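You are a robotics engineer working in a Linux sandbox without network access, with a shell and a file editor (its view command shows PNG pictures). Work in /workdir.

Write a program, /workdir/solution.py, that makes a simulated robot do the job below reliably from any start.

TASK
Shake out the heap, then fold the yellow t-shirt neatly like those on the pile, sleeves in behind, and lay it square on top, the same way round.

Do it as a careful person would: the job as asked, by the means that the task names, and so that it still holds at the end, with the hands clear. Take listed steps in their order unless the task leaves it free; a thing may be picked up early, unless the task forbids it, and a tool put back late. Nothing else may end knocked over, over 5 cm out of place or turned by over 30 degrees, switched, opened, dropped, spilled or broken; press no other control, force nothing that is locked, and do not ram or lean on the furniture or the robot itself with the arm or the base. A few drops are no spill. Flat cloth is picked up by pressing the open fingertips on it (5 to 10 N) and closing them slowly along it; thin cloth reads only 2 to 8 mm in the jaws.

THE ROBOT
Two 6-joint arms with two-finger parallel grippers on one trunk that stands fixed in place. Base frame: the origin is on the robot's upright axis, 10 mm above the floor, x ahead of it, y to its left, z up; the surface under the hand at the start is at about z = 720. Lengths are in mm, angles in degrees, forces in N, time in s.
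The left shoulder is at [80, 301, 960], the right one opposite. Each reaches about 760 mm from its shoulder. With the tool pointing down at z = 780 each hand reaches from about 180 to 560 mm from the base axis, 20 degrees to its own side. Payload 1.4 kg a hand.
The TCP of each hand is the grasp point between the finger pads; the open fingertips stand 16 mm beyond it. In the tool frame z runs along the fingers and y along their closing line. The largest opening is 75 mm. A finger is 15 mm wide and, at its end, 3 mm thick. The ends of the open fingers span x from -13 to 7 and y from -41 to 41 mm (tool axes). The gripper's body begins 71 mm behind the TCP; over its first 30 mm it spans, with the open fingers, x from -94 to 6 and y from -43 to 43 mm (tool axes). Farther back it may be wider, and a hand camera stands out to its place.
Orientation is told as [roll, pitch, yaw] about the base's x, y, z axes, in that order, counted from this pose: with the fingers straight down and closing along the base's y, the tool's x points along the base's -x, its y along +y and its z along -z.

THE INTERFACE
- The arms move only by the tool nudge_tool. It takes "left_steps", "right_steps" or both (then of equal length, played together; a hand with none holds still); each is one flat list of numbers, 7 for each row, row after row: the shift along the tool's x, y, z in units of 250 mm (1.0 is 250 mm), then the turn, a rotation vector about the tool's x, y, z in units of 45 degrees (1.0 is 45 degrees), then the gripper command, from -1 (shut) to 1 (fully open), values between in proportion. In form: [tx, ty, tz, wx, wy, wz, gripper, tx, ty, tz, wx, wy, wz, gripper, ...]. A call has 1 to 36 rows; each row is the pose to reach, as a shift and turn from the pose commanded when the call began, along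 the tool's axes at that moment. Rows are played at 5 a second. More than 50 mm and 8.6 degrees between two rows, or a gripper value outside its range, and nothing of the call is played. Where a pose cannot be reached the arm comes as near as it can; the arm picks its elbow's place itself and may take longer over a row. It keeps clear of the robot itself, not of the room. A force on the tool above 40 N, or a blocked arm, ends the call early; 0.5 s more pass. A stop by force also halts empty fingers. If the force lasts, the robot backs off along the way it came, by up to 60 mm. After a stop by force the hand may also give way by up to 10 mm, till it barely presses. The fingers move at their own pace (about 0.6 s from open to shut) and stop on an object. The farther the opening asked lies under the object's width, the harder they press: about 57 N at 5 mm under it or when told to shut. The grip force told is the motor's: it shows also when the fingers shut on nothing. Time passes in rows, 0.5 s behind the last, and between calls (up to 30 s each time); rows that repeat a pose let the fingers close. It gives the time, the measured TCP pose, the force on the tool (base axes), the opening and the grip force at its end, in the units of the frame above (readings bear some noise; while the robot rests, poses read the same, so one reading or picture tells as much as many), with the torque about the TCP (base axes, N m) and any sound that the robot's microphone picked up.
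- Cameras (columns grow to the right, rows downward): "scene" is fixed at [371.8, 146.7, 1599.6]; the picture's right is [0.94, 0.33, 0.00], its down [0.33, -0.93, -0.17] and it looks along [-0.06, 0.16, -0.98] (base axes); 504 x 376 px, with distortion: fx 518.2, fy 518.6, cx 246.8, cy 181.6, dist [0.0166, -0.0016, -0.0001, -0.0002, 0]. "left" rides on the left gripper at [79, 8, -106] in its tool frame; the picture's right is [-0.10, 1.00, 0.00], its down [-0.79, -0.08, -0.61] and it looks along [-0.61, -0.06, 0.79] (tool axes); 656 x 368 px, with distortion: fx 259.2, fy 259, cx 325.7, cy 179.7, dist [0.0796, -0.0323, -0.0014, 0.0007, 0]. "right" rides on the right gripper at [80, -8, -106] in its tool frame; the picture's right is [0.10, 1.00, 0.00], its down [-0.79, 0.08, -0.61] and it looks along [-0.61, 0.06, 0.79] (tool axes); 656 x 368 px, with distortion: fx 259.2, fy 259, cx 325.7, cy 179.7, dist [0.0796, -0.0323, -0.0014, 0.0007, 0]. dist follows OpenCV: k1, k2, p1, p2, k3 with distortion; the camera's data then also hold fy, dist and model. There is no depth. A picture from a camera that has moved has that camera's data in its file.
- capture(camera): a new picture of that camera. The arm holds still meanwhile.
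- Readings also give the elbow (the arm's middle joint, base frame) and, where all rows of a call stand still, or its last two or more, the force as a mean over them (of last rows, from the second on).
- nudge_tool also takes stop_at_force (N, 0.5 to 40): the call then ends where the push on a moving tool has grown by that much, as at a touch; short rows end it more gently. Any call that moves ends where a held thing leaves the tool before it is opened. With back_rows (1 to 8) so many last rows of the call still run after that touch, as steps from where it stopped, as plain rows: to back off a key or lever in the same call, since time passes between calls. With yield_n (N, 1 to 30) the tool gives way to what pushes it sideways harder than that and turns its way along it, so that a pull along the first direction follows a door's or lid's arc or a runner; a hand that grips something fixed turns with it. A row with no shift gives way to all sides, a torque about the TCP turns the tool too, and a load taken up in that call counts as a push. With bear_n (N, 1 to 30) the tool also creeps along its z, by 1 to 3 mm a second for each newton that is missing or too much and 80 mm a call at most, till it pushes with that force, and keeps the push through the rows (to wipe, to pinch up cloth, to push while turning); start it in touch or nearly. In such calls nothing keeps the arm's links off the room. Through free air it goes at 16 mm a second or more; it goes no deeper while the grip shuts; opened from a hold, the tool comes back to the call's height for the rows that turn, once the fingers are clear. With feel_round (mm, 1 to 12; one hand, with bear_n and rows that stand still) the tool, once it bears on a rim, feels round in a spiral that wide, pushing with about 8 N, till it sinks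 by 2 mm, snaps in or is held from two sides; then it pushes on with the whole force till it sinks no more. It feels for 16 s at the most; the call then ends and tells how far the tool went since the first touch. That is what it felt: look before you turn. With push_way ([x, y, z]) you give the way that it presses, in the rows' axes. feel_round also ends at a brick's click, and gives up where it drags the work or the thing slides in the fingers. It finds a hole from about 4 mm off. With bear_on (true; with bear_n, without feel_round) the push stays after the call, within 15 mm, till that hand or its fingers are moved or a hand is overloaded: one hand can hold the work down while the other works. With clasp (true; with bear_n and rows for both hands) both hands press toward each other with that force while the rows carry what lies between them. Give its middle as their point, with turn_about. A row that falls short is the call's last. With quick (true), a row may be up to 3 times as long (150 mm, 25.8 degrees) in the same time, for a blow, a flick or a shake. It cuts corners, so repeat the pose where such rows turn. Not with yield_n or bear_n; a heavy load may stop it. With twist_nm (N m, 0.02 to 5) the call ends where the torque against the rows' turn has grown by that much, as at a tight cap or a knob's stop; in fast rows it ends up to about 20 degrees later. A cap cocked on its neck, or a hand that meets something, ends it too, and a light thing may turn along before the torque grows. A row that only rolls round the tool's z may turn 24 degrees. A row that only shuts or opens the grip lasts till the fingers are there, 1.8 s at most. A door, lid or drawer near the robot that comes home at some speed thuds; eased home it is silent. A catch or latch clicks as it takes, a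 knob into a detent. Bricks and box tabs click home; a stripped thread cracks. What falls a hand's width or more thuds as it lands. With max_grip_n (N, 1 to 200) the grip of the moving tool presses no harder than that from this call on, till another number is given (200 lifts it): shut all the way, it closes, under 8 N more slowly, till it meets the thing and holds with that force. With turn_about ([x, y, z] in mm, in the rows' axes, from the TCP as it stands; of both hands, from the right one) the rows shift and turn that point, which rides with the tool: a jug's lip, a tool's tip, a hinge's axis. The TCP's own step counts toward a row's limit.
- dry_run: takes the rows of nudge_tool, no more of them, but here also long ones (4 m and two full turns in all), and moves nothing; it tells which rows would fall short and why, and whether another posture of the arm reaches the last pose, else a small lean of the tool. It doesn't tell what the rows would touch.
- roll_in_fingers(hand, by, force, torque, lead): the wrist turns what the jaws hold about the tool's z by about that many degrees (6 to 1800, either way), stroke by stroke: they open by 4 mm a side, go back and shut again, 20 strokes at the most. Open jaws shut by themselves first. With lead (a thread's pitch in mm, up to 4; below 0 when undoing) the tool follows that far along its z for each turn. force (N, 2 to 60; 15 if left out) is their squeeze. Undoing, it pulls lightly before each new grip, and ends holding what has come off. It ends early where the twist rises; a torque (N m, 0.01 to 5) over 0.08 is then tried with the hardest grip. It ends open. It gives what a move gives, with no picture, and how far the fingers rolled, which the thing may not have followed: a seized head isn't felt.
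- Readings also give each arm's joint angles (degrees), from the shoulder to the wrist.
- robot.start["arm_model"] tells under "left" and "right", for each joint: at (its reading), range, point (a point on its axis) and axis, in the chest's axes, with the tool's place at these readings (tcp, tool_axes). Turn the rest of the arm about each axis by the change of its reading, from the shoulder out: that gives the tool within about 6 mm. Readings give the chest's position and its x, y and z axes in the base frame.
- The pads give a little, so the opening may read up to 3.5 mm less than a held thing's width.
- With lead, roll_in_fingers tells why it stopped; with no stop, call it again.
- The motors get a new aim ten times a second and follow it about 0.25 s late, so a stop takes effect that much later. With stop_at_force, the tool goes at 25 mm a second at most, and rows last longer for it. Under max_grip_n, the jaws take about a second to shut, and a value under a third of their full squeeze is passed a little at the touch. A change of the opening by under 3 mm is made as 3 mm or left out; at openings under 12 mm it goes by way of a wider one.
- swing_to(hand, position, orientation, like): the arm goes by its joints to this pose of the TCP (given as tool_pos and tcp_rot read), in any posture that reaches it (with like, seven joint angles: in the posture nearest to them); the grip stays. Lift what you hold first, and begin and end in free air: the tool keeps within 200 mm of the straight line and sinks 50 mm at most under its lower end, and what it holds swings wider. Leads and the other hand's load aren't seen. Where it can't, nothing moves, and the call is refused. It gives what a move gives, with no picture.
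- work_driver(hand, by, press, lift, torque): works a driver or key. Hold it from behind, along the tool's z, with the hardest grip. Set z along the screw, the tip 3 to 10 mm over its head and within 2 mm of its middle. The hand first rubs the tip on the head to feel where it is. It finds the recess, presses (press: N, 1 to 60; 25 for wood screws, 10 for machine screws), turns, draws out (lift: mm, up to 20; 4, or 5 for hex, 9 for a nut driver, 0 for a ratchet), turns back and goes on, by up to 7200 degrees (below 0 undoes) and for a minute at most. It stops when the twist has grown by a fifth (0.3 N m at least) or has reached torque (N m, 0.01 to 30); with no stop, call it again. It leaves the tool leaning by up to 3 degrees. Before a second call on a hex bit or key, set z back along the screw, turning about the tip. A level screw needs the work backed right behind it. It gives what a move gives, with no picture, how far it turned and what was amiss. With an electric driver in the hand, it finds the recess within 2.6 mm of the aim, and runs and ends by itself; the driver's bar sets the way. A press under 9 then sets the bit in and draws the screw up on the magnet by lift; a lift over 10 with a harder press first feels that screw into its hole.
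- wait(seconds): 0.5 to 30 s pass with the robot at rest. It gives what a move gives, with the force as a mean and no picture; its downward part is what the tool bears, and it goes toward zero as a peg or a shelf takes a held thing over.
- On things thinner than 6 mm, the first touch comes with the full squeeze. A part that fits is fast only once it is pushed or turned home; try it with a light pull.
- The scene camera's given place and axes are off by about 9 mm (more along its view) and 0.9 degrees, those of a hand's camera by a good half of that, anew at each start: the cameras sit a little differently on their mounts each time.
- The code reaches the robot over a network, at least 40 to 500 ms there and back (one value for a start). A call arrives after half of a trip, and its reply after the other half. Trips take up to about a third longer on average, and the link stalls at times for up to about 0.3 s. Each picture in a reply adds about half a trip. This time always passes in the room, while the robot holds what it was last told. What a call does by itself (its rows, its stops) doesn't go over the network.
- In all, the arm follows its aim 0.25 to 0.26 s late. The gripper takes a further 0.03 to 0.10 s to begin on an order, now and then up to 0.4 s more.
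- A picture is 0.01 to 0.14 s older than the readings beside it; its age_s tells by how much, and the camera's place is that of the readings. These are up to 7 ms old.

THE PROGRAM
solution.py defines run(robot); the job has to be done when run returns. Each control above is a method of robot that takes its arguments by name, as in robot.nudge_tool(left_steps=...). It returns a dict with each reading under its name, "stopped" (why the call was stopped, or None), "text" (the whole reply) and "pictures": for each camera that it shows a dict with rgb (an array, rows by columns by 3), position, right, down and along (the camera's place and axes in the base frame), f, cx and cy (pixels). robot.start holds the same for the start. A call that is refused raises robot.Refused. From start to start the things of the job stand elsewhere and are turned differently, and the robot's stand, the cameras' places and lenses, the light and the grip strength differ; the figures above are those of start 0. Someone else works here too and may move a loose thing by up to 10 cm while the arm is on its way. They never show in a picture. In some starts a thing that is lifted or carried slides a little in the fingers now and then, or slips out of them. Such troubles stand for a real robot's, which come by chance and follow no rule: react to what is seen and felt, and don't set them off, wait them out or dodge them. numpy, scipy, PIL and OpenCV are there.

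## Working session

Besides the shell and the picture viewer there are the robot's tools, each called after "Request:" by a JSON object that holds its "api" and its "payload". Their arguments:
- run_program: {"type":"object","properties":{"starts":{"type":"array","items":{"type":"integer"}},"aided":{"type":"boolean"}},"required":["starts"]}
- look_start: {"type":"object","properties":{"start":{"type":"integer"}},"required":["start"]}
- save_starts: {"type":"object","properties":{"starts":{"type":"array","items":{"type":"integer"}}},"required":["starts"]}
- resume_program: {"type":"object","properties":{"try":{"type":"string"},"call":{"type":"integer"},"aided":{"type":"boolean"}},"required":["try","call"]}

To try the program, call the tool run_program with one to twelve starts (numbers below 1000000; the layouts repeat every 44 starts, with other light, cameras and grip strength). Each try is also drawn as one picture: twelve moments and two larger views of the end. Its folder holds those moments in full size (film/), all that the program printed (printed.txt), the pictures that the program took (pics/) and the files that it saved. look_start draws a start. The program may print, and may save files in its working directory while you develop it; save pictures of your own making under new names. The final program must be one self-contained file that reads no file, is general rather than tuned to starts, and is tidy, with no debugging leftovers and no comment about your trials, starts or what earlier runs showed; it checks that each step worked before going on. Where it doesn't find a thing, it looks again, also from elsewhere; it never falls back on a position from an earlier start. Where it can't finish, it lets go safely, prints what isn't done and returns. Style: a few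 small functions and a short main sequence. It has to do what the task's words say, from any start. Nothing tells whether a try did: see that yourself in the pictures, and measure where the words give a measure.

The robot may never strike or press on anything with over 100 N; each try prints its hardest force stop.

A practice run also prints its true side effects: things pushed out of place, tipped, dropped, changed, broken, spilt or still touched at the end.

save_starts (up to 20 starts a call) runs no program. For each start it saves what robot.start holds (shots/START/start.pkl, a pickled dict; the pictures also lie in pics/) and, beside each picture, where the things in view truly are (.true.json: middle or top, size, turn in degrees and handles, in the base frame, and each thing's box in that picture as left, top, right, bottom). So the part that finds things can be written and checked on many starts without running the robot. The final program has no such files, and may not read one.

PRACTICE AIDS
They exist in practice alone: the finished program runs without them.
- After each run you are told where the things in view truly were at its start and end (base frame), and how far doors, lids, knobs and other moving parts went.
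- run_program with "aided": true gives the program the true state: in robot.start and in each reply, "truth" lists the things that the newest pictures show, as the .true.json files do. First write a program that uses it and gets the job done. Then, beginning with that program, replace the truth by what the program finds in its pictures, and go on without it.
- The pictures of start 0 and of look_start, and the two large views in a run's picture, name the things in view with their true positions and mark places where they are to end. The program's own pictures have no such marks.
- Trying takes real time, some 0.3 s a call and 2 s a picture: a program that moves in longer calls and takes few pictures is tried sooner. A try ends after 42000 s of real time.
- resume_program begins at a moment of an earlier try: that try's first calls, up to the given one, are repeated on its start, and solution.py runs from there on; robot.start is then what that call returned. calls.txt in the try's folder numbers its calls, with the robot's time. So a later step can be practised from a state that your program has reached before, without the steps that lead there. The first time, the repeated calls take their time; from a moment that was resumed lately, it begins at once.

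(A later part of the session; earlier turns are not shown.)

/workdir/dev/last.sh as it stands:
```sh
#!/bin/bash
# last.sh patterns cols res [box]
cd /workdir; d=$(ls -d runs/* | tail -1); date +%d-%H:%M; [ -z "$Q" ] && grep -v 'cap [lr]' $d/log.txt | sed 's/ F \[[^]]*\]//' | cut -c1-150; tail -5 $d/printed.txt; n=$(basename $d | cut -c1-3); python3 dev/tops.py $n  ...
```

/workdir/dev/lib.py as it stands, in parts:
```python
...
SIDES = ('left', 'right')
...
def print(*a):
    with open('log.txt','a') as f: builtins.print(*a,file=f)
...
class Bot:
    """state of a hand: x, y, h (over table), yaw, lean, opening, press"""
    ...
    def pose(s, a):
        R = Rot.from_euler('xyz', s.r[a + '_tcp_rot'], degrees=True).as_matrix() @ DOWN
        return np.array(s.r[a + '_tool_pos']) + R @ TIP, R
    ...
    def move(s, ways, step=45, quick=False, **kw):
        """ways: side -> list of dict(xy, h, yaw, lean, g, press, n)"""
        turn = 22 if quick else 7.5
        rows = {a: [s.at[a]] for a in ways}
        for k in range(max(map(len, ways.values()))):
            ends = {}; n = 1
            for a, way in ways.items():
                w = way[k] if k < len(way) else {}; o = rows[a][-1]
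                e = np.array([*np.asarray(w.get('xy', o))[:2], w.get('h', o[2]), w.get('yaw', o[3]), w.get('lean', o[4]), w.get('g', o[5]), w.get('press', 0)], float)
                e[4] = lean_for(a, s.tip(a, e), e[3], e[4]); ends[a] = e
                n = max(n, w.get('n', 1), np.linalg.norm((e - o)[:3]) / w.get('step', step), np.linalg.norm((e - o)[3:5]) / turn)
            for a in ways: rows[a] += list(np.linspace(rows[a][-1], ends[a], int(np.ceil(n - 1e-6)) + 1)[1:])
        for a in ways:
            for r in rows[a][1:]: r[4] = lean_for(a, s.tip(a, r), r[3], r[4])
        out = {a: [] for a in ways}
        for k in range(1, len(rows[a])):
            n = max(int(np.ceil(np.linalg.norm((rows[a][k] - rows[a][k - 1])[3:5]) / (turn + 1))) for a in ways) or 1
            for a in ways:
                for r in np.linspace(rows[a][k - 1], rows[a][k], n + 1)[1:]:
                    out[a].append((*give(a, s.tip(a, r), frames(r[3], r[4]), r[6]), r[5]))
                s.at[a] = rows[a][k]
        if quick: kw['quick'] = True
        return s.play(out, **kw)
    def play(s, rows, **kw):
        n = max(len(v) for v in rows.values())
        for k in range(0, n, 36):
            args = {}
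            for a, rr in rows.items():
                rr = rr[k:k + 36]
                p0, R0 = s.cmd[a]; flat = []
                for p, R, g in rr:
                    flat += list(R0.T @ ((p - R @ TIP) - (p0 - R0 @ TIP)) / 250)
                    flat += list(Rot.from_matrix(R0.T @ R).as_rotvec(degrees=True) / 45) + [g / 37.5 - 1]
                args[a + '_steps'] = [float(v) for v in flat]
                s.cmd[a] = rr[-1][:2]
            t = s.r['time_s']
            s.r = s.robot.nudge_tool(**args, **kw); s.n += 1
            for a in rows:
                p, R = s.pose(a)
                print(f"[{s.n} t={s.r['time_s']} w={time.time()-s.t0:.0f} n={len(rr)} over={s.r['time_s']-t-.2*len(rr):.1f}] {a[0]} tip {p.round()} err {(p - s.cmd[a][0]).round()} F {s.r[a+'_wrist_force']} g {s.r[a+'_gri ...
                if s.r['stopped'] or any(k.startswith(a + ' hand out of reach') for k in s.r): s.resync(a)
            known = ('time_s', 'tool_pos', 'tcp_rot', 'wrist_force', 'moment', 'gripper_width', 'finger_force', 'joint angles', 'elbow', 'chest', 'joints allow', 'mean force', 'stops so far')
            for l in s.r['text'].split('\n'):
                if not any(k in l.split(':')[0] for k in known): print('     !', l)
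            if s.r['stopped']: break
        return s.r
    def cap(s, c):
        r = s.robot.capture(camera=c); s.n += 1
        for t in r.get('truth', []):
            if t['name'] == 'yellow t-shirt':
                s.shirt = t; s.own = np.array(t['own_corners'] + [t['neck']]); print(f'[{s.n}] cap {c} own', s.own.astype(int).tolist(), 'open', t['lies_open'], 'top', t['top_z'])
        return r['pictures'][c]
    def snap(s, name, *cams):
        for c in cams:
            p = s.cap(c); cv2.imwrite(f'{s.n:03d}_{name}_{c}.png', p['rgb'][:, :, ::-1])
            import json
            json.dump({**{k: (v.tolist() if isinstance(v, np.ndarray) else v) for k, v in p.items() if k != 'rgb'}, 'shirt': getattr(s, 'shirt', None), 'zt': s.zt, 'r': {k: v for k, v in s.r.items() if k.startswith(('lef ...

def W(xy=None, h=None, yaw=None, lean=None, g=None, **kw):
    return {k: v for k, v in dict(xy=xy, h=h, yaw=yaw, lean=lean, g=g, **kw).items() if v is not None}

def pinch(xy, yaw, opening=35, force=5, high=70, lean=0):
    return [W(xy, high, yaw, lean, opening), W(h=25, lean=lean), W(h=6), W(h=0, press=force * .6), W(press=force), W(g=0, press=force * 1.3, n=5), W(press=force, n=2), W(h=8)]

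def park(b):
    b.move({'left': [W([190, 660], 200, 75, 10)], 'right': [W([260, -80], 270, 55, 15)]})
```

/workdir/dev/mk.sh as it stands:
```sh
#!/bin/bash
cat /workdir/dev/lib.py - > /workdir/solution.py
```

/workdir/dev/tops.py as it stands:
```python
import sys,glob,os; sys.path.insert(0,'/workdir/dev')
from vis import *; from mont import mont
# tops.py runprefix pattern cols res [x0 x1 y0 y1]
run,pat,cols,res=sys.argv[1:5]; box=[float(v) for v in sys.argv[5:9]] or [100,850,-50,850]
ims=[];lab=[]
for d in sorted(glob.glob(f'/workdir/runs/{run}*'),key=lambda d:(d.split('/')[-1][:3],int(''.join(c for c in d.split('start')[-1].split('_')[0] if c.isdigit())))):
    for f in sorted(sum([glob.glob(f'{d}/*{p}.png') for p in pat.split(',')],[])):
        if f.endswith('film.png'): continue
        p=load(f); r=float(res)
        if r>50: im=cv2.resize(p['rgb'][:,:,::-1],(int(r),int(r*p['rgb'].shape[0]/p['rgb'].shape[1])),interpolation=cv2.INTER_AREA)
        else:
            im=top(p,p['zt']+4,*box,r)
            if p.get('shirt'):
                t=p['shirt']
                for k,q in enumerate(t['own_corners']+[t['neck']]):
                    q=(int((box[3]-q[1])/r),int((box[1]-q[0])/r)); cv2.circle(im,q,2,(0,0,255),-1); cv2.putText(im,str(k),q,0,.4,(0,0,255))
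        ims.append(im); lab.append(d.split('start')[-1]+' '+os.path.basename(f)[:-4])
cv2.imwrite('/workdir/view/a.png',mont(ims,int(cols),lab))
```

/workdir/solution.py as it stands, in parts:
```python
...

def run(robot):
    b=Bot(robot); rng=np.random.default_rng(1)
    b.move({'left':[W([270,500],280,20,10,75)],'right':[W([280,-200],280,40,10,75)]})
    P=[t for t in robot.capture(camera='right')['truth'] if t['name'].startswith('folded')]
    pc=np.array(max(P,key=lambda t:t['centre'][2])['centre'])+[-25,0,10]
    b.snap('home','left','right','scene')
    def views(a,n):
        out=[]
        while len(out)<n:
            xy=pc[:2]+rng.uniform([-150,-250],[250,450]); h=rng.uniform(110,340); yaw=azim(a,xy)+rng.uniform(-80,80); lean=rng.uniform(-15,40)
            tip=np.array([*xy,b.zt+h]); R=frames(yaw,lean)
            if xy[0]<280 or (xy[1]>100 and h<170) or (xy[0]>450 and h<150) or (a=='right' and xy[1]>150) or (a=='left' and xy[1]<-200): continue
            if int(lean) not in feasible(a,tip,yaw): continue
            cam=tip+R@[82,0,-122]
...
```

View /workdir/view/a.png

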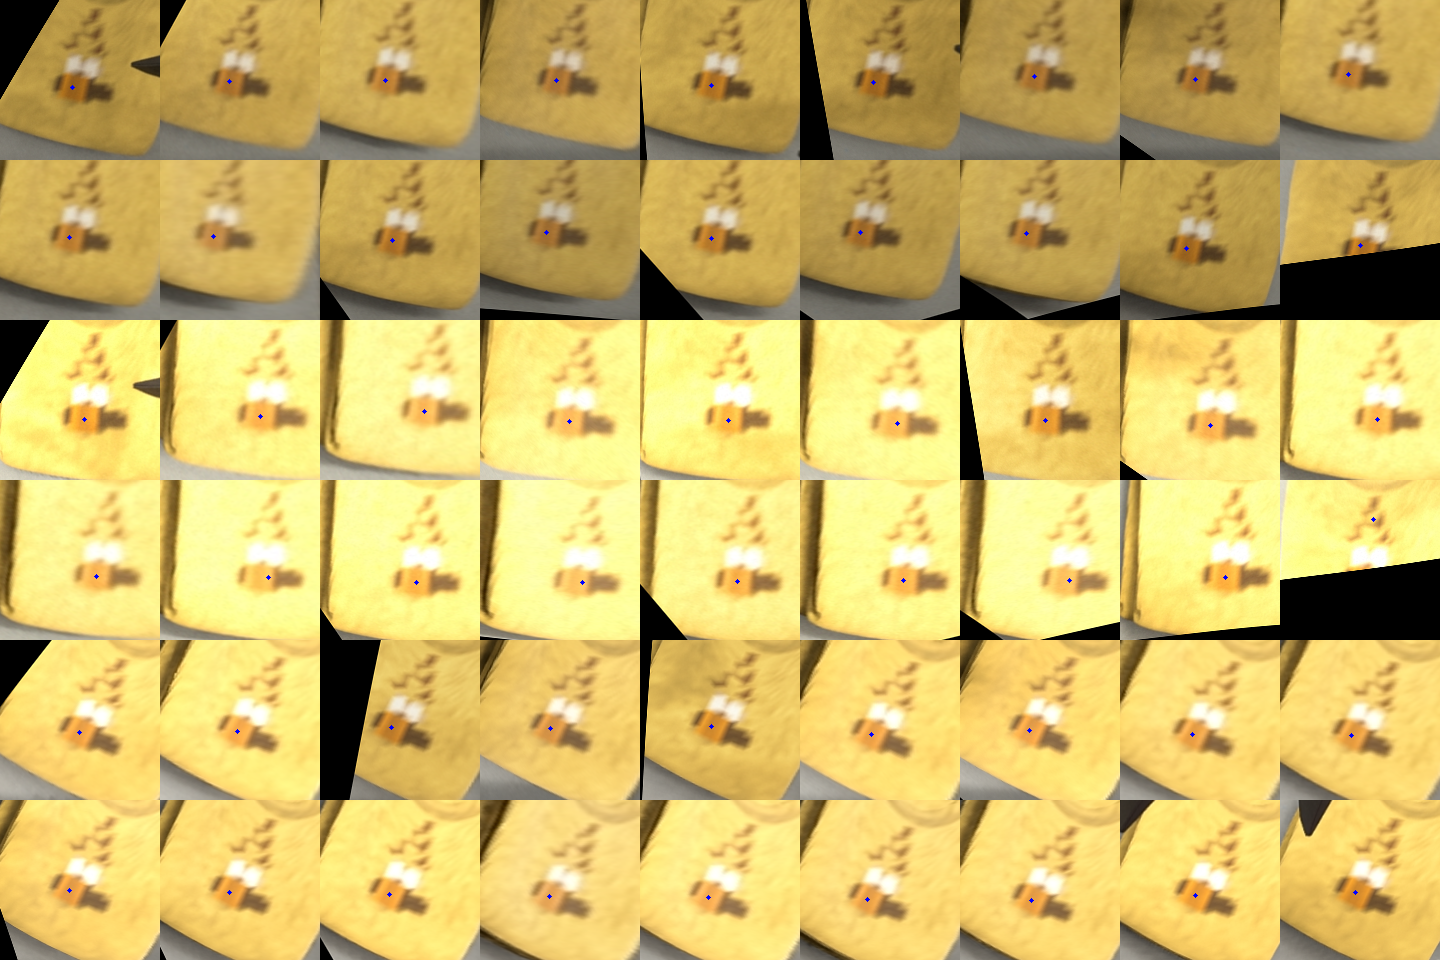

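```bash
cd /workdir
python3 - <<'E'
s=open('dev/lib.py').read()
s=s.replace("[g / 37.5 - 1]","[np.clip(g / 37.5 - 1, -1, 1)]")
s=s.replace("np.linalg.norm((e - o)[:3]) / w.get('step', step)","(np.linalg.norm((e - o)[:3]) + 3 * abs(e[6] - o[6])) / w.get('step', step)")
s+='''
def run(robot):
    try: main(robot)
    except Exception:
        import traceback; print(traceback.format_exc()); builtins.print('CRASH')
'''
open('dev/lib.py','w').write(s)
E
dev/mk.sh <<'E'
def main(robot):
    b=Bot(robot,733); c=b.own
    def pair(pts,d,**kw):
        b.move({'right':[W([x,y],h,55,l) for x,y,h,l in pts],'left':[W([x,y+d],h,20,l) for x,y,h,l in pts]},**kw)
    pr=c[0,:2]+[20,18]; pl=c[1,:2]+[20,-24]
    b.move({'right':pinch(pr,55,42),'left':pinch(pl,20,42)})
    d=np.linalg.norm(pl-pr)-25
    pair([(300,240,150,20),(300,230,320,50),(290,220,470,72)],d)
    pair([(290,220,470,72),(275,220,440,70),(300,220,400,65),(420,215,240,55),(550,205,80,55)],d,step=35)
    b.move({a:[W(g=45,h=82,n=2),W(h=130)] for a in SIDES}); park(b); b.snap('f','scene')
E
```

```text
(no output)
```

Request:
{"api": "resume_program", "payload": {"try": "009_start2", "call": 26, "aided": true}}

```text
start 2: the program ran to its end; ended at 79 s after 7 calls; force stops 0; side effects: none; picture: runs/014_start2/film.png
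truly, at the start (base frame, mm): yellow t-shirt middle [433.0, 175.0, 765.0], its own corners (two of the hem, then the upper outer ends) [[429.0, 96.0, 735.0], [428.0, 168.0, 734.0], [536.0, 213.0, 734.0], [351.0, 129.0, 734.0]], the middle of its top edge [465.0, 256.0, 738.0], 20% lying open; folded yellow t-shirt middle [338.0, -150.0, 764.0], turned -115.0 degrees; folded yellow t-shirt middle [348.0, -148.0, 743.0], turned -118.0 degrees
truly, at the end (base frame, mm): yellow t-shirt middle [454.0, 361.0, 745.0], its own corners (two of the hem, then the upper outer ends) [[531.0, 188.0, 737.0], [544.0, 491.0, 749.0], [420.0, 504.0, 740.0], [340.0, 184.0, 750.0]], the middle of its top edge [294.0, 394.0, 737.0], 56% lying open; folded yellow t-shirt middle [338.0, -150.0, 764.0], turned -115.0 degrees; folded yellow t-shirt middle [348.0, -148.0, 743.0], turned -118.0 degrees
```

```bash
cd /workdir && dev/last.sh scene 3 1.6 150 780 80 720
```

```text
04-00:26
[1] cap scene own [[260, 227, 735], [268, 539, 742], [586, 589, 741], [571, 140, 737], [682, 369, 735]] open 0.96 top 761.0
[2 t=66.0 w=24 n=21 over=1.4] r tip [280. 249. 752.] err [-3. -1.  4.] g 2.0 
[2 t=66.0 w=24 n=21 over=1.4] l tip [283. 514. 740.] err [-5. -1. -3.] g 3.8 
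[3 t=69.4 w=52 n=12 over=1.0] r tip [ 292.  220. 1206.] err [-2. -5. -3.] g 2.0 
[3 t=69.4 w=52 n=12 over=1.0] l tip [ 297.  470. 1198.] err [ 2.  3. -6.] g 3.8 
[4 t=73.5 w=86 n=16 over=0.9] r tip [550. 205. 828.] err [-3. -5.  4.] g 2.0 
[4 t=73.5 w=86 n=16 over=0.9] l tip [550. 459. 817.] err [-6.  7. -1.] g 3.8 
[5 t=75.3 w=97 n=4 over=1.0] l tip [552. 458. 862.] err [-4.  5. -6.] g 45.2 
[5 t=75.3 w=97 n=4 over=1.0] r tip [551. 204. 867.] err [-2. -6. -7.] g 45.5 
[6 t=78.2 w=98 n=10 over=0.9] l tip [191. 666. 936.] err [-0.  1.  0.] g 45.2 
[6 t=78.2 w=98 n=10 over=0.9] r tip [ 262.  -83. 1012.] err [-1. -7.  7.] g 45.5 
[7] cap scene own [[531, 188, 737], [544, 491, 749], [420, 504, 740], [340, 184, 750], [294, 394, 737]] open 0.56 top 790.0
```

View /workdir/view/a.png

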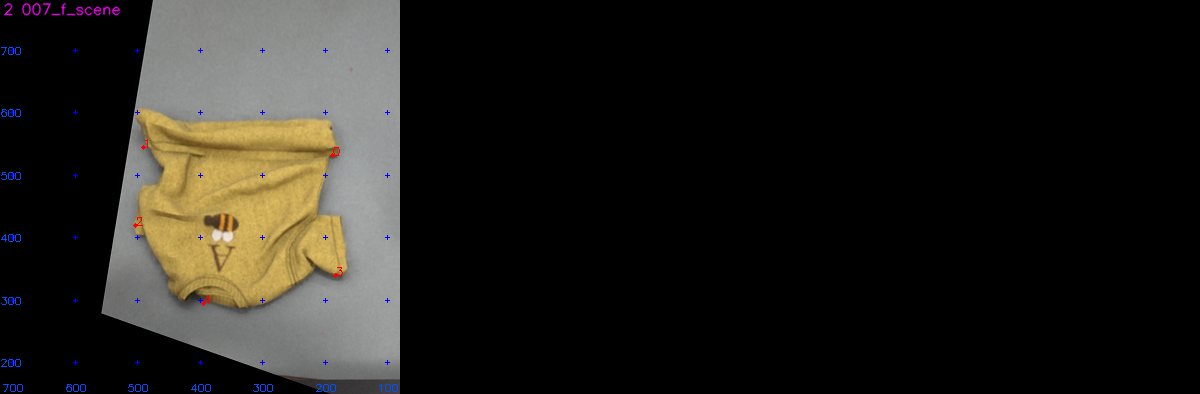

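```bash
cd /workdir && sed -n '/^def run/,$p' runs/009_start2/solution.py | head -30; dev/mk.sh <<'E'
def main(robot):
    b=Bot(robot,733); c=b.own
    def pair(pts,d,**kw):
        b.move({'right':[W([x,y],h,55,l) for x,y,h,l in pts],'left':[W([x,y+d],h,20,l) for x,y,h,l in pts]},**kw)
    pr=c[0,:2]+[24,26]; pl=c[1,:2]+[20,-24]
    b.move({'right':pinch(pr,62,42),'left':pinch(pl,50,42)})
    d=np.linalg.norm(pl-pr)-14
    pair([(300,240,150,20),(300,230,320,50),(400,220,480,75)],d)
    pair([(400,220,400,70),(400,220,490,75),(400,220,400,70),(400,220,490,75)],d,quick=True,step=145)
    pair([(290,220,470,72),(265,220,440,70),(265,220,425,70),(300,220,390,65),(420,215,240,55),(550,205,80,55)],d,step=35)
    b.move({a:[W(g=45,h=82,n=2),W(h=130)] for a in SIDES}); park(b); b.snap('f','scene')
E
```

```text
def run(robot):
    b=Bot(robot,733); c=b.own
    pr,pl=c[0]+[18,14,0],c[1]+[18,-14,0]
    b.move({'left':pinch(pl,20,42),'right':pinch(pr,60,42)})
    d=np.linalg.norm(pl-pr)+5
    def pair(pts,**kw):
        b.move({'left':[W([x,y+d],h,20,l) for x,y,h,l in pts],'right':[W([x,y],h,55,l) for x,y,h,l in pts]},**kw)
    pair([(380,230,250,50),(290,220,490,75)])
    b.snap('hang','left','right')
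    pair([(422,200,480,80),(554,180,485,85),(555,180,490,85),(548,180,361,75),(510,190,233,60),(458,205,123,45),(382,220,54,30),(310,235,20,25),(280,240,10,25)],quick=True,step=145)
    b.move({a:[W(g=35,h=12,n=2),W(b.at[a][:2]+[-20,0],30),W(h=80)] for a in SIDES})
    park(b); b.snap('laid','scene','right')
```

Request:
{"api": "resume_program", "payload": {"try": "009_start2", "call": 26, "aided": true}}

```text
start 2: the program ran to its end; ended at 82 s after 8 calls; force stops 0; side effects: none; picture: runs/015_start2/film.png
truly, at the start (base frame, mm): yellow t-shirt middle [433.0, 175.0, 765.0], its own corners (two of the hem, then the upper outer ends) [[429.0, 96.0, 735.0], [428.0, 168.0, 734.0], [536.0, 213.0, 734.0], [351.0, 129.0, 734.0]], the middle of its top edge [465.0, 256.0, 738.0], 20% lying open; folded yellow t-shirt middle [338.0, -150.0, 764.0], turned -115.0 degrees; folded yellow t-shirt middle [348.0, -148.0, 743.0], turned -118.0 degrees
truly, at the end (base frame, mm): yellow t-shirt middle [452.0, 349.0, 745.0], its own corners (two of the hem, then the upper outer ends) [[533.0, 189.0, 739.0], [535.0, 477.0, 740.0], [381.0, 524.0, 742.0], [357.0, 217.0, 742.0]], the middle of its top edge [338.0, 362.0, 735.0], 54% lying open; folded yellow t-shirt middle [338.0, -150.0, 764.0], turned -115.0 degrees; folded yellow t-shirt middle [348.0, -148.0, 743.0], turned -118.0 degrees
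```

```bash
cd /workdir && dev/last.sh scene 1 1.6 150 780 80 720
```

```text
04-00:28
[1] cap scene own [[260, 227, 735], [268, 539, 742], [586, 589, 741], [571, 140, 737], [682, 369, 735]] open 0.96 top 761.0
[2 t=66.1 w=22 n=21 over=1.5] r tip [284. 255. 752.] err [-3. -3.  4.] g 3.0 
[2 t=66.1 w=22 n=21 over=1.5] l tip [286. 514. 740.] err [-2. -1. -3.] g 3.8 
[3 t=69.8 w=46 n=14 over=0.9] r tip [ 399.  223. 1223.] err [-4. -2.  2.] g 3.0 
[3 t=69.8 w=46 n=14 over=0.9] l tip [ 408.  474. 1209.] err [ 2.  4. -6.] g 3.8 
[4 t=71.4 w=56 n=4 over=0.8] r tip [ 405.  226. 1220.] err [  1.   1. -10.] g 3.0 
[4 t=71.4 w=56 n=4 over=0.8] l tip [ 414.  473. 1227.] err [9. 3. 2.] g 3.8 
[5 t=76.5 w=89 n=21 over=0.9] r tip [548. 208. 830.] err [-5. -2.  6.] g 3.0 
[5 t=76.5 w=89 n=21 over=0.9] l tip [550. 457. 813.] err [-6.  2. -4.] g 3.8 
[6 t=78.5 w=100 n=4 over=1.2] l tip [552. 459. 860.] err [-3.  4. -8.] g 44.5 
[6 t=78.5 w=100 n=4 over=1.2] r tip [549. 205. 872.] err [-4. -5. -1.] g 45.2 
[7 t=81.5 w=102 n=10 over=1.0] l tip [187. 665. 934.] err [-5.  1. -1.] g 44.5 
[7 t=81.5 w=102 n=10 over=1.0] r tip [ 265.  -81. 1006.] err [ 2. -6.  1.] g 45.2 
[8] cap scene own [[533, 189, 739], [535, 477, 740], [381, 524, 742], [357, 217, 742], [338, 362, 735]] open 0.54 top 789.0
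```

View /workdir/view/a.png

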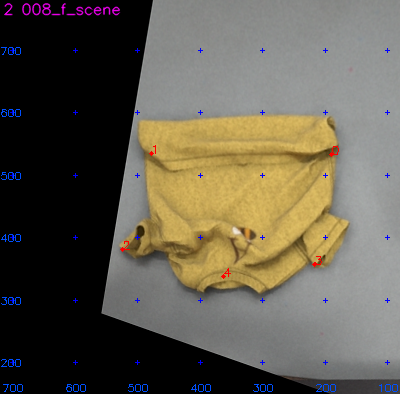

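```bash
cd /workdir && ls runs/006_start2/*.png; sed -n '/^def run/,$p' runs/006_start2/solution.py; python3 dev/tops.py 006 'laid_scene' 4 1.7 150 700 80 720
```

```text
runs/006_start2/003_pinch_left.png
runs/006_start2/004_pinch_right.png
runs/006_start2/007_hang_left.png
runs/006_start2/008_hang_right.png
runs/006_start2/010_shaken_left.png
runs/006_start2/011_shaken_right.png
runs/006_start2/015_laid_scene.png
runs/006_start2/016_laid_right.png
runs/006_start2/film.png
def run(robot):
    b=Bot(robot); b.cap('scene'); c=np.array(b.shirt['own_corners']); zt=b.zt=c[0,2]-2
    v=int(b.shirt['centre'][0]+b.shirt['centre'][1])
    V={746:0,728:1,608:2,637:3,723:4,700:5,720:6,671:7,691:8,626:9,709:10,705:11}.get(v,0)
    toward=V%2; opening=(35,25,45)[V%3]; force=(5,3)[V//6]
    print('variant',V,toward,opening,force)
    u=c[3]-c[2]; u/=np.linalg.norm(u); sg=np.sign(u[0])
    A=c[2]+sg*np.array([-2,0,0]); B=c[3]+sg*np.array([10,3,0])
    pl,pr=(B,A) if sg>0 else (A,B)
    b.pinch({'left':(pl,reach('left',pl,-5 if sg>0 else 20)),'right':(pr,reach('right',pr,least=20))},opening,force)
    b.snap('pinch','left','right')
    b.both([air('left',[450,pl[1]+60,zt+150]),air('left',[420,560,zt+430])],[air('right',[pr[0],pr[1]-20,zt+150]),air('right',[420,180,zt+430])])
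    b.both([air('left',[420,670,zt+430])],[air('right',[420,180,zt+430])],step=20)
    d=np.linalg.norm(b.pose('left')[0]-b.pose('right')[0]); print('span',d)
    b.snap('hang','left','right')
    def pair(pts,y=None,**kw):
        b.both([air('left',[x,y+d-8,zt+z]) for x,y,z in pts],[air('right',[x,y,zt+z]) for x,y,z in pts],**kw)
    pair([(420,180,430)]+[(480,180,480),(380,180,400)]*3+[(420,180,430)],quick=True,step=140,turn=25)
    b.snap('shaken','left','right')
    if toward:
        pair([(590,210,400),(590,210,290),(480,230,170),(330,260,50),(290,260,20)],step=35)
    else:
        pair([(240,240,400),(240,240,310),(400,230,150),(550,210,60)],step=35)
    b.both([(None,None,40)]*2+[(b.cmd['left'][0]+[-30,20,90],None,None)],[(None,None,40)]*2+[(b.cmd['right'][0]+[-40,-50,90],None,None)])
    park(b); b.snap('laid','scene','right')
```

View /workdir/view/a.png

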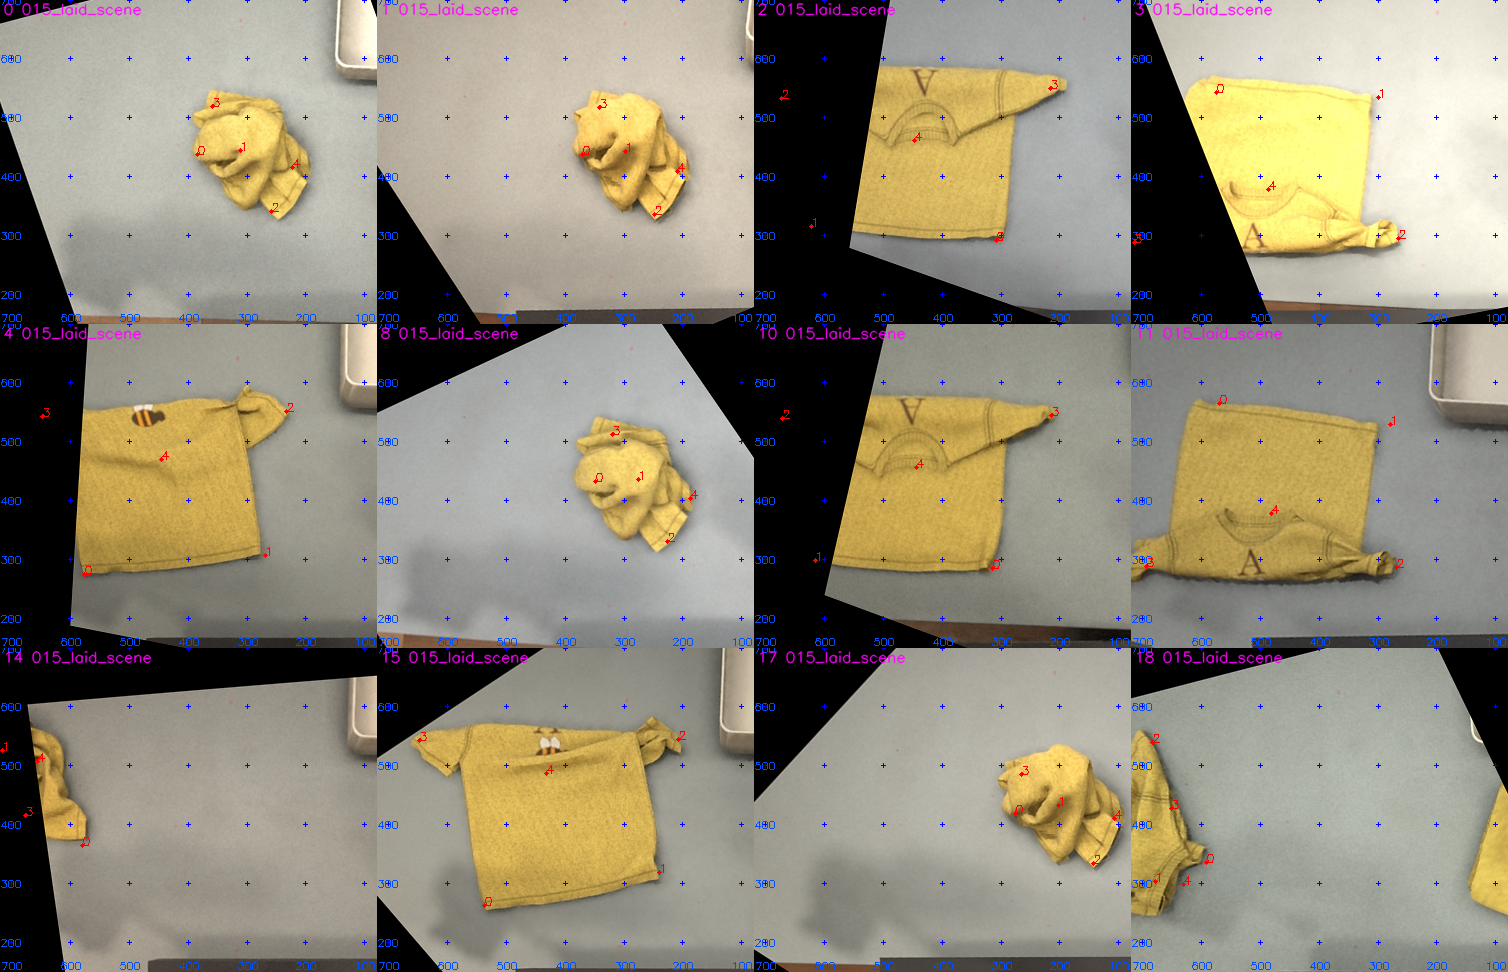

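```bash
cd /workdir && dev/mk.sh <<'E'
def main(robot):
    b=Bot(robot,733)
    for off,yaw,op,force in (([12,0],0,16,1.5),([12,0],0,24,2),([12,0],0,30,4)):
        c=b.own.copy(); p=c[4,:2]+off
        b.move({'left':pinch(p,yaw,op,force)+[W(p+[12,0],50)]}); b.snap('f','left')
        if b.r['left_gripper_width']>.5:
            b.move({'left':[W(p+[50,0],85),W(p+[110,0],90),W(p+[170,0],60),W(p+[215,0],20),W(p+[218,0],20,g=30,n=3),W(h=70)]})
            b.move({'left':[W([220,680],150,70,10)]}); b.snap('f','scene'); break
        b.cap('scene')
E
```

```text
(no output)
```

Request:
{"api": "resume_program", "payload": {"try": "006_start2", "call": 16, "aided": true}}

```text
start 2: the program ran to its end; ended at 57 s after 9 calls; force stops 0; side effects: none; picture: runs/016_start2/film.png
truly, at the start (base frame, mm): yellow t-shirt middle [433.0, 175.0, 765.0], its own corners (two of the hem, then the upper outer ends) [[429.0, 96.0, 735.0], [428.0, 168.0, 734.0], [536.0, 213.0, 734.0], [351.0, 129.0, 734.0]], the middle of its top edge [465.0, 256.0, 738.0], 20% lying open; folded yellow t-shirt middle [338.0, -150.0, 764.0], turned -115.0 degrees; folded yellow t-shirt middle [348.0, -148.0, 743.0], turned -118.0 degrees
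truly, at the end (base frame, mm): yellow t-shirt middle [526.0, 454.0, 740.0], its own corners (two of the hem, then the upper outer ends) [[319.0, 303.0, 735.0], [330.0, 619.0, 742.0], [536.0, 618.0, 742.0], [526.0, 294.0, 745.0]], the middle of its top edge [672.0, 449.0, 753.0], 73% lying open; folded yellow t-shirt middle [338.0, -150.0, 764.0], turned -115.0 degrees; folded yellow t-shirt middle [348.0, -148.0, 743.0], turned -118.0 degrees
```

```bash
cd /workdir && dev/last.sh f_left,f_scene 3 500
```

```text
04-00:39
[1] cap scene own [[292, 308, 735], [315, 622, 740], [533, 674, 742], [550, 216, 746], [461, 447, 739]] open 0.67 top 765.0
[2 t=43.4 w=34 n=23 over=2.8] l tip [479. 450. 779.] err [-6.  3. -7.] g 0.0 
[4] cap scene own [[292, 307, 735], [315, 622, 740], [534, 674, 742], [551, 217, 746], [460, 447, 739]] open 0.67 top 765.0
[5 t=49.3 w=71 n=14 over=3.1] l tip [480. 450. 781.] err [-4.  3. -6.] g 2.0 
[7 t=53.2 w=104 n=13 over=1.3] l tip [694. 452. 809.] err [-2.  5. -2.] g 30.2 
[8 t=56.5 w=110 n=12 over=0.9] l tip [221. 686. 890.] err [-0.  1.  4.] g 30.2 
[9] cap scene own [[319, 303, 735], [330, 619, 742], [536, 618, 742], [526, 294, 745], [672, 449, 753]] open 0.73 top 780.0
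```

View /workdir/view/a.png

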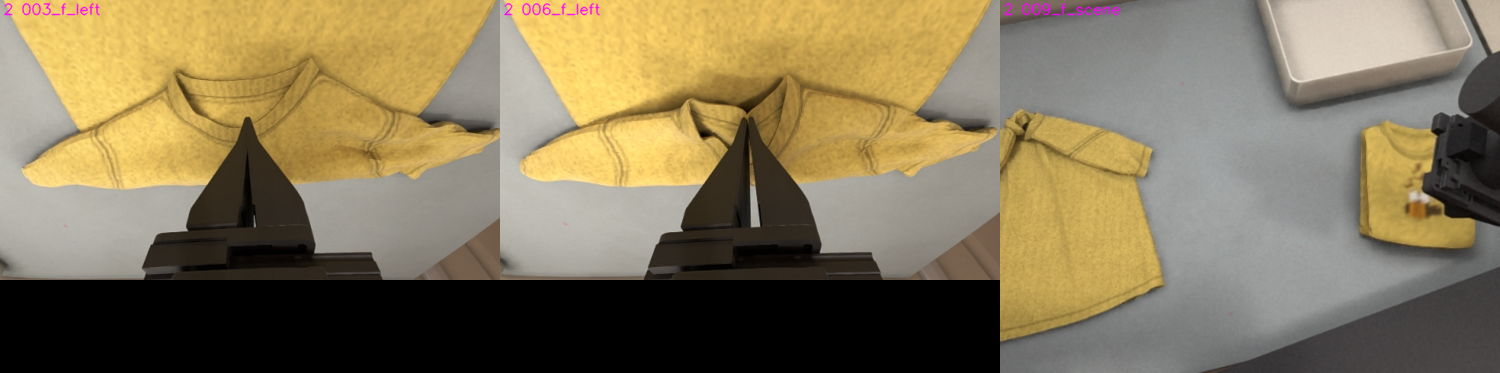

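```bash
cd /workdir && dev/mk.sh <<'E'
def main(robot):
    b=Bot(robot,724)
    def pair(pts,d,yr=55,**kw):
        b.move({'right':[W([x,y],h,yr,l) for x,y,h,l in pts],'left':[W([x,y+d],h,20 if d<400 else 40,l) for x,y,h,l in pts]},**kw)
    d=np.linalg.norm(b.pose('left')[0]-b.pose('right')[0])
    pair([(540,150,380,60),(540,150,310,60),(500,150,230,55),(420,150,120,40),(300,150,30,15),(270,150,12,10)],d,step=35)
    b.move({a:[W(g=40,h=14,n=2),W(b.at[a][:2]+[-10,20*sg],30),W(h=80)] for a,sg in zip(SIDES,(1,-1))}); park(b); b.snap('f','scene')
    c=b.own; V=(c[3]-c[2])[:2]; V/=np.linalg.norm(V); U=np.array([V[1],-V[0]])
    pl=c[4,:2]-45*U+115*V; pr=c[4,:2]-45*U-115*V
    b.move({'right':pinch(pr,55,26,2)+[W(h=40)],'left':pinch(pl,20,26,2)+[W(h=40)]}); b.snap('g','left','right')
    d=235
    pair([(300,270,150,40),(380,250,300,55),(290,240,470,75)],d)
    pair([(422,220,470,80),(530,205,475,85),(531,205,480,85),(525,205,351,75),(490,220,223,60),(440,240,115,45),(360,260,50,35),(290,275,20,28),(260,280,10,28)],d,62,quick=True,step=145)
    b.move({a:[W(g=35,h=12,n=2),W(b.at[a][:2]+[-20,0],30),W(h=80)] for a in SIDES})
    park(b); b.snap('f','scene')
E
```

```text
(no output)
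```

Request:
{"api": "resume_program", "payload": {"try": "006_start3", "call": 11, "aided": true}}

```text
start 3: the program ran to its end; ended at 52 s after 13 calls; force stops 0; side effects: none; picture: runs/017_start3/film.png
truly, at the start (base frame, mm): yellow t-shirt middle [459.0, 178.0, 757.0], its own corners (two of the hem, then the upper outer ends) [[459.0, 257.0, 726.0], [464.0, 184.0, 726.0], [358.0, 134.0, 726.0], [539.0, 227.0, 726.0]], the middle of its top edge [431.0, 95.0, 730.0], 20% lying open; folded yellow t-shirt middle [391.0, -192.0, 756.0], turned -77.0 degrees; folded yellow t-shirt middle [401.0, -181.0, 735.0], turned -80.0 degrees
truly, at the end (base frame, mm): yellow t-shirt middle [418.0, 405.0, 732.0], its own corners (two of the hem, then the upper outer ends) [[617.0, 545.0, 726.0], [643.0, 279.0, 726.0], [342.0, 196.0, 735.0], [341.0, 561.0, 726.0]], the middle of its top edge [244.0, 411.0, 739.0], 84% lying open; folded yellow t-shirt middle [391.0, -192.0, 756.0], turned -77.0 degrees; folded yellow t-shirt middle [401.0, -181.0, 735.0], turned -80.0 degrees
```

```bash
cd /workdir && dev/last.sh g_left,g_right,f_scene 4 400
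```

```text
04-00:46
[1] cap scene own [[434, 524, 857], [448, 229, 894], [412, 185, 1152], [410, 640, 1145], [422, 411, 1061]] open 0.17 top 1171.0
[2 t=31.3 w=42 n=19 over=1.1] r tip [280. 163. 746.] err [8. 9. 6.] g 2.9 
[2 t=31.3 w=42 n=19 over=1.1] l tip [279. 617. 740.] err [5. 8. 2.] g 2.4 
[3 t=32.9 w=53 n=5 over=0.6] l tip [266. 641. 805.] err [ 3. 12. -1.] g 40.1 
[3 t=32.9 w=53 n=5 over=0.6] r tip [266. 132. 803.] err [ 3. -2. -5.] g 40.0 
[4 t=34.9 w=55 n=7 over=0.6] l tip [193. 672. 925.] err [ 1.  8. -2.] g 40.1 
[4 t=34.9 w=55 n=7 over=0.6] r tip [261. -73. 997.] err [-2.  3.  1.] g 40.0 
[5] cap scene own [[537, 479, 727], [500, 203, 726], [280, 169, 738], [277, 615, 730], [364, 385, 731]] open 0.61 top 760.0
[6 t=40.4 w=82 n=23 over=0.9] r tip [327. 273. 765.] err [ 4. -1. -6.] g 2.0 
[6 t=40.4 w=82 n=23 over=0.9] l tip [322. 513. 762.] err [ 3. 13. -4.] g 2.0 
[9 t=44.5 w=106 n=15 over=1.1] r tip [ 297.  245. 1194.] err [ 4. -0. -7.] g 2.0 
[9 t=44.5 w=106 n=15 over=1.1] l tip [ 297.  478. 1189.] err [ 2.  1. -7.] g 2.0 
[10 t=46.9 w=125 n=9 over=0.6] r tip [268. 292. 747.] err [6. 7. 6.] g 2.0 
[10 t=46.9 w=125 n=9 over=0.6] l tip [272. 533. 735.] err [ 7. 16. -1.] g 2.0 
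[11 t=48.8 w=133 n=5 over=0.9] l tip [250. 530. 802.] err [ 4. 13. -4.] g 35.0 
[11 t=48.8 w=133 n=5 over=0.9] r tip [251. 288. 814.] err [8. 3. 3.] g 34.9 
[12 t=51.6 w=135 n=10 over=0.8] l tip [195. 671. 930.] err [3. 7. 4.] g 35.0 
[12 t=51.6 w=135 n=10 over=0.8] r tip [265. -75. 996.] err [2. 1. 1.] g 34.9 
[13] cap scene own [[617, 545, 726], [643, 279, 726], [342, 196, 735], [341, 561, 726], [244, 411, 739]] open 0.84 top 772.0
```

View /workdir/view/a.png

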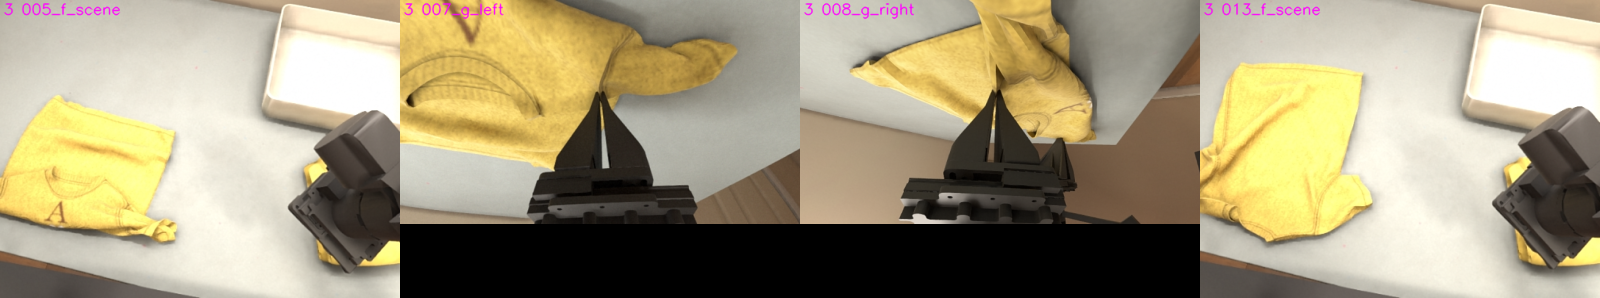

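```bash
cd /workdir
Q=1 dev/last.sh f_scene 2 1.3 180 720 100 700
```

```text
04-00:46
```

View /workdir/view/a.png

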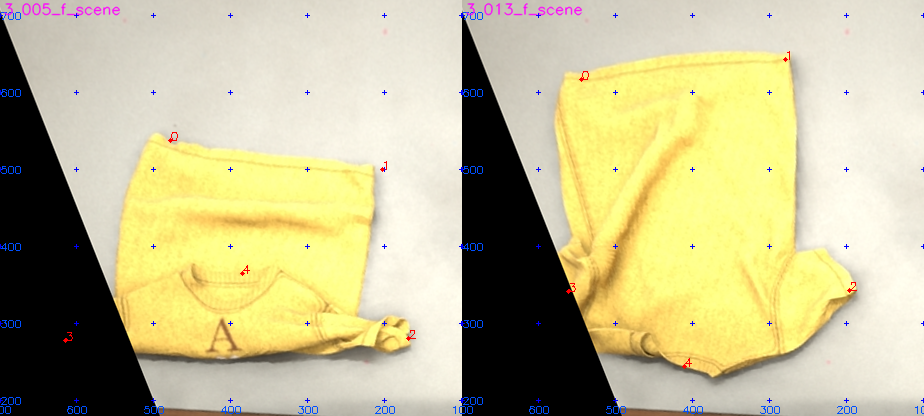

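```bash
cd /workdir && dev/mk.sh <<'E'
def main(robot):
    b=Bot(robot,724)
    def pair(pts,d,yr=55,**kw):
        b.move({'right':[W([x,y],h,yr,l) for x,y,h,l in pts],'left':[W([x,y+d],h,20 if d<400 else 40,l) for x,y,h,l in pts]},**kw)
    def look():
        b.move({'left':[W([280,430],310,0,0,75)]}); b.snap('f','left'); park(b); b.snap('f','scene')
    look()
    pl=np.array([280,545]); pr=np.array([288,272])
    b.move({'right':pinch(pr,58,36,4)+[W(h=40)],'left':pinch(pl,20,36,4)+[W(h=40)]})
    d=275
    pair([(300,260,150,40),(380,240,300,55),(290,220,470,75)],d)
    pair([(422,200,470,80),(540,190,475,85),(541,190,480,85),(535,190,351,75),(500,200,223,60),(450,215,115,45),(370,230,50,35),(300,240,20,28),(275,240,10,28)],d,62,quick=True,step=145)
    b.move({a:[W(g=35,h=12,n=2),W(b.at[a][:2]+[-20,0],30),W(h=80)] for a in SIDES})
    park(b); look()
E
```

```text
(no output)
```

Request:
{"api": "resume_program", "payload": {"try": "017_start3", "call": 13, "aided": true}}

```text
start 3: the program ran to its end; ended at 58 s after 14 calls; force stops 0; side effects: none; picture: runs/018_start3/film.png
truly, at the start (base frame, mm): yellow t-shirt middle [459.0, 178.0, 757.0], its own corners (two of the hem, then the upper outer ends) [[459.0, 257.0, 726.0], [464.0, 184.0, 726.0], [358.0, 134.0, 726.0], [539.0, 227.0, 726.0]], the middle of its top edge [431.0, 95.0, 730.0], 20% lying open; folded yellow t-shirt middle [391.0, -192.0, 756.0], turned -77.0 degrees; folded yellow t-shirt middle [401.0, -181.0, 735.0], turned -80.0 degrees
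truly, at the end (base frame, mm): yellow t-shirt middle [272.0, 5.0, 740.0], its own corners (two of the hem, then the upper outer ends) [[430.0, 163.0, 726.0], [377.0, -96.0, 743.0], [256.0, -150.0, 758.0], [159.0, 190.0, 711.0]], the middle of its top edge [289.0, 9.0, 742.0], 47% lying open; folded yellow t-shirt middle [391.0, -192.0, 756.0], turned -77.0 degrees; folded yellow t-shirt middle [401.0, -181.0, 735.0], turned -80.0 degrees
```

```bash
cd /workdir && dev/last.sh f_left,f_scene 4 1.5 180 720 100 700
```

```text
04-00:49
[1] cap scene own [[537, 479, 727], [500, 203, 726], [281, 164, 747], [271, 612, 737], [363, 383, 731]] open 0.58 top 761.0
[2 t=33.7 w=16 n=8 over=0.8] l tip [ 286.  433. 1028.] err [ 1.  3. -8.] g 74.8 
[4 t=36.5 w=38 n=10 over=0.8] l tip [191. 665. 929.] err [0. 1. 2.] g 74.8 
[4 t=36.5 w=38 n=10 over=0.8] r tip [ 260.  -74. 1000.] err [-3.  2.  4.] g 2.9 
[5] cap scene own [[430, 164, 726], [382, -93, 738], [260, -72, 1003], [159, 191, 717], [293, 1, 780]] open 0.39 top 1011.0
[6 t=42.0 w=56 n=23 over=0.9] r tip [285. 269. 752.] err [ -7.  -8. -20.] g 0.0 
[6 t=42.0 w=56 n=23 over=0.9] l tip [275. 553. 762.] err [-5.  8. -4.] g 0.0 
[7 t=45.7 w=58 n=15 over=0.7] r tip [ 300.  235. 1186.] err [  7.  10. -14.] g 0.0 
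[7 t=45.7 w=58 n=15 over=0.7] l tip [ 297.  494. 1189.] err [ 2. -3. -7.] g 0.0 
[8 t=48.4 w=60 n=9 over=0.9] r tip [277. 241. 734.] err [-1. -4. -6.] g 0.0 
[8 t=48.4 w=60 n=9 over=0.9] l tip [281. 527. 737.] err [ 1. 10.  1.] g 0.0 
[9 t=50.2 w=61 n=5 over=0.8] l tip [259. 522. 803.] err [-2.  5. -3.] g 35.4 
[9 t=50.2 w=61 n=5 over=0.8] r tip [258. 237. 797.] err [  0.  -8. -14.] g 34.5 
[10 t=52.7 w=62 n=9 over=0.7] l tip [190. 665. 928.] err [-1.  1.  2.] g 35.4 
[10 t=52.7 w=62 n=9 over=0.7] r tip [ 263.  -72. 1000.] err [-0.  4.  4.] g 34.5 
[11 t=55.3 w=63 n=10 over=0.6] l tip [ 285.  432. 1029.] err [-0.  2. -6.] g 75.0 
[13 t=58.2 w=65 n=10 over=0.9] l tip [192. 664. 929.] err [ 1. -1.  2.] g 75.0 
[13 t=58.2 w=65 n=10 over=0.9] r tip [263. -71. 999.] err [-0.  4.  4.] g 34.5 
[14] cap scene own [[430, 163, 726], [377, -96, 743], [256, -150, 758], [159, 190, 711], [289, 9, 742]] open 0.47 top 791.0
```

View /workdir/view/a.png

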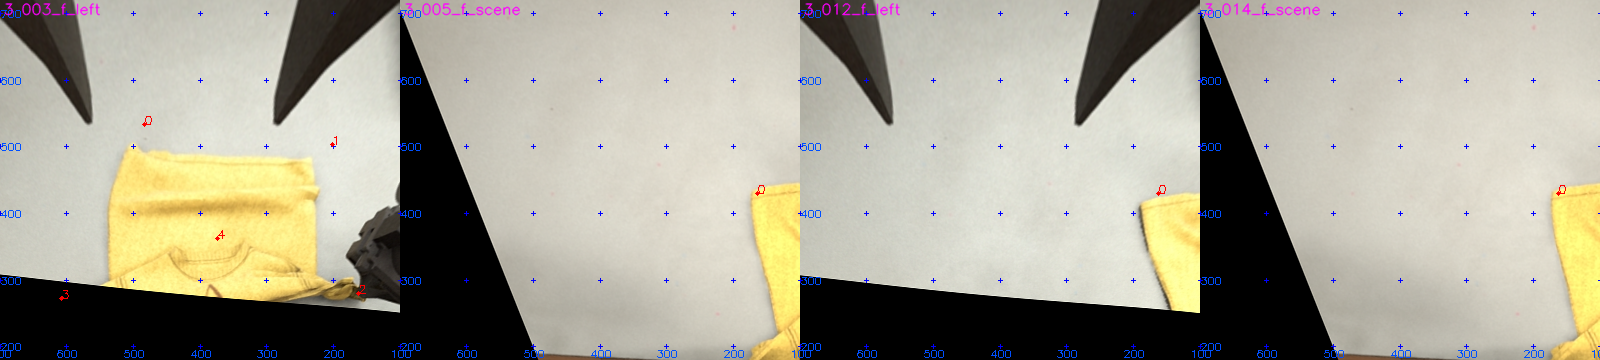

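```bash
cd /workdir && tail -3 runs/017_start3/calls.txt; sed -i 's/W(\[280,430\],310,0,0,75)/W([400,330],300,90,0,75)/' solution.py; sed -i 's/^cd \/workdir; d=\(.*\); date/cd \/workdir; d=\1; tail -1 $d\/calls.txt; date/' dev/last.sh; cat dev/last.sh
```

```text
22 48.8 s nudge_tool
23 51.6 s nudge_tool
24 51.7 s capture
#!/bin/bash
# last.sh patterns cols res [box]
cd /workdir; d=$(ls -d runs/* | tail -1); tail -1 $d/calls.txt; date +%d-%H:%M; [ -z "$Q" ] && grep -v 'cap [lr]' $d/log.txt | sed 's/ F \[[^]]*\]//' | cut -c1-150; tail -5 $d/printed.txt; n=$(basename $d | cut -c1-3); python3 dev/tops.py $n "$@"
```

Request:
{"api": "resume_program", "payload": {"try": "017_start3", "call": 24, "aided": true}}

```text
start 3: the program ran to its end; ended at 78 s after 14 calls; force stops 0; side effects: none; picture: runs/019_start3/film.png
truly, at the start (base frame, mm): yellow t-shirt middle [459.0, 178.0, 757.0], its own corners (two of the hem, then the upper outer ends) [[459.0, 257.0, 726.0], [464.0, 184.0, 726.0], [358.0, 134.0, 726.0], [539.0, 227.0, 726.0]], the middle of its top edge [431.0, 95.0, 730.0], 20% lying open; folded yellow t-shirt middle [391.0, -192.0, 756.0], turned -77.0 degrees; folded yellow t-shirt middle [401.0, -181.0, 735.0], turned -80.0 degrees
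truly, at the end (base frame, mm): yellow t-shirt middle [412.0, 377.0, 731.0], its own corners (two of the hem, then the upper outer ends) [[632.0, 529.0, 726.0], [626.0, 215.0, 726.0], [342.0, 182.0, 736.0], [329.0, 541.0, 726.0]], the middle of its top edge [247.0, 393.0, 733.0], 87% lying open; folded yellow t-shirt middle [391.0, -192.0, 756.0], turned -77.0 degrees; folded yellow t-shirt middle [401.0, -181.0, 735.0], turned -80.0 degrees
```

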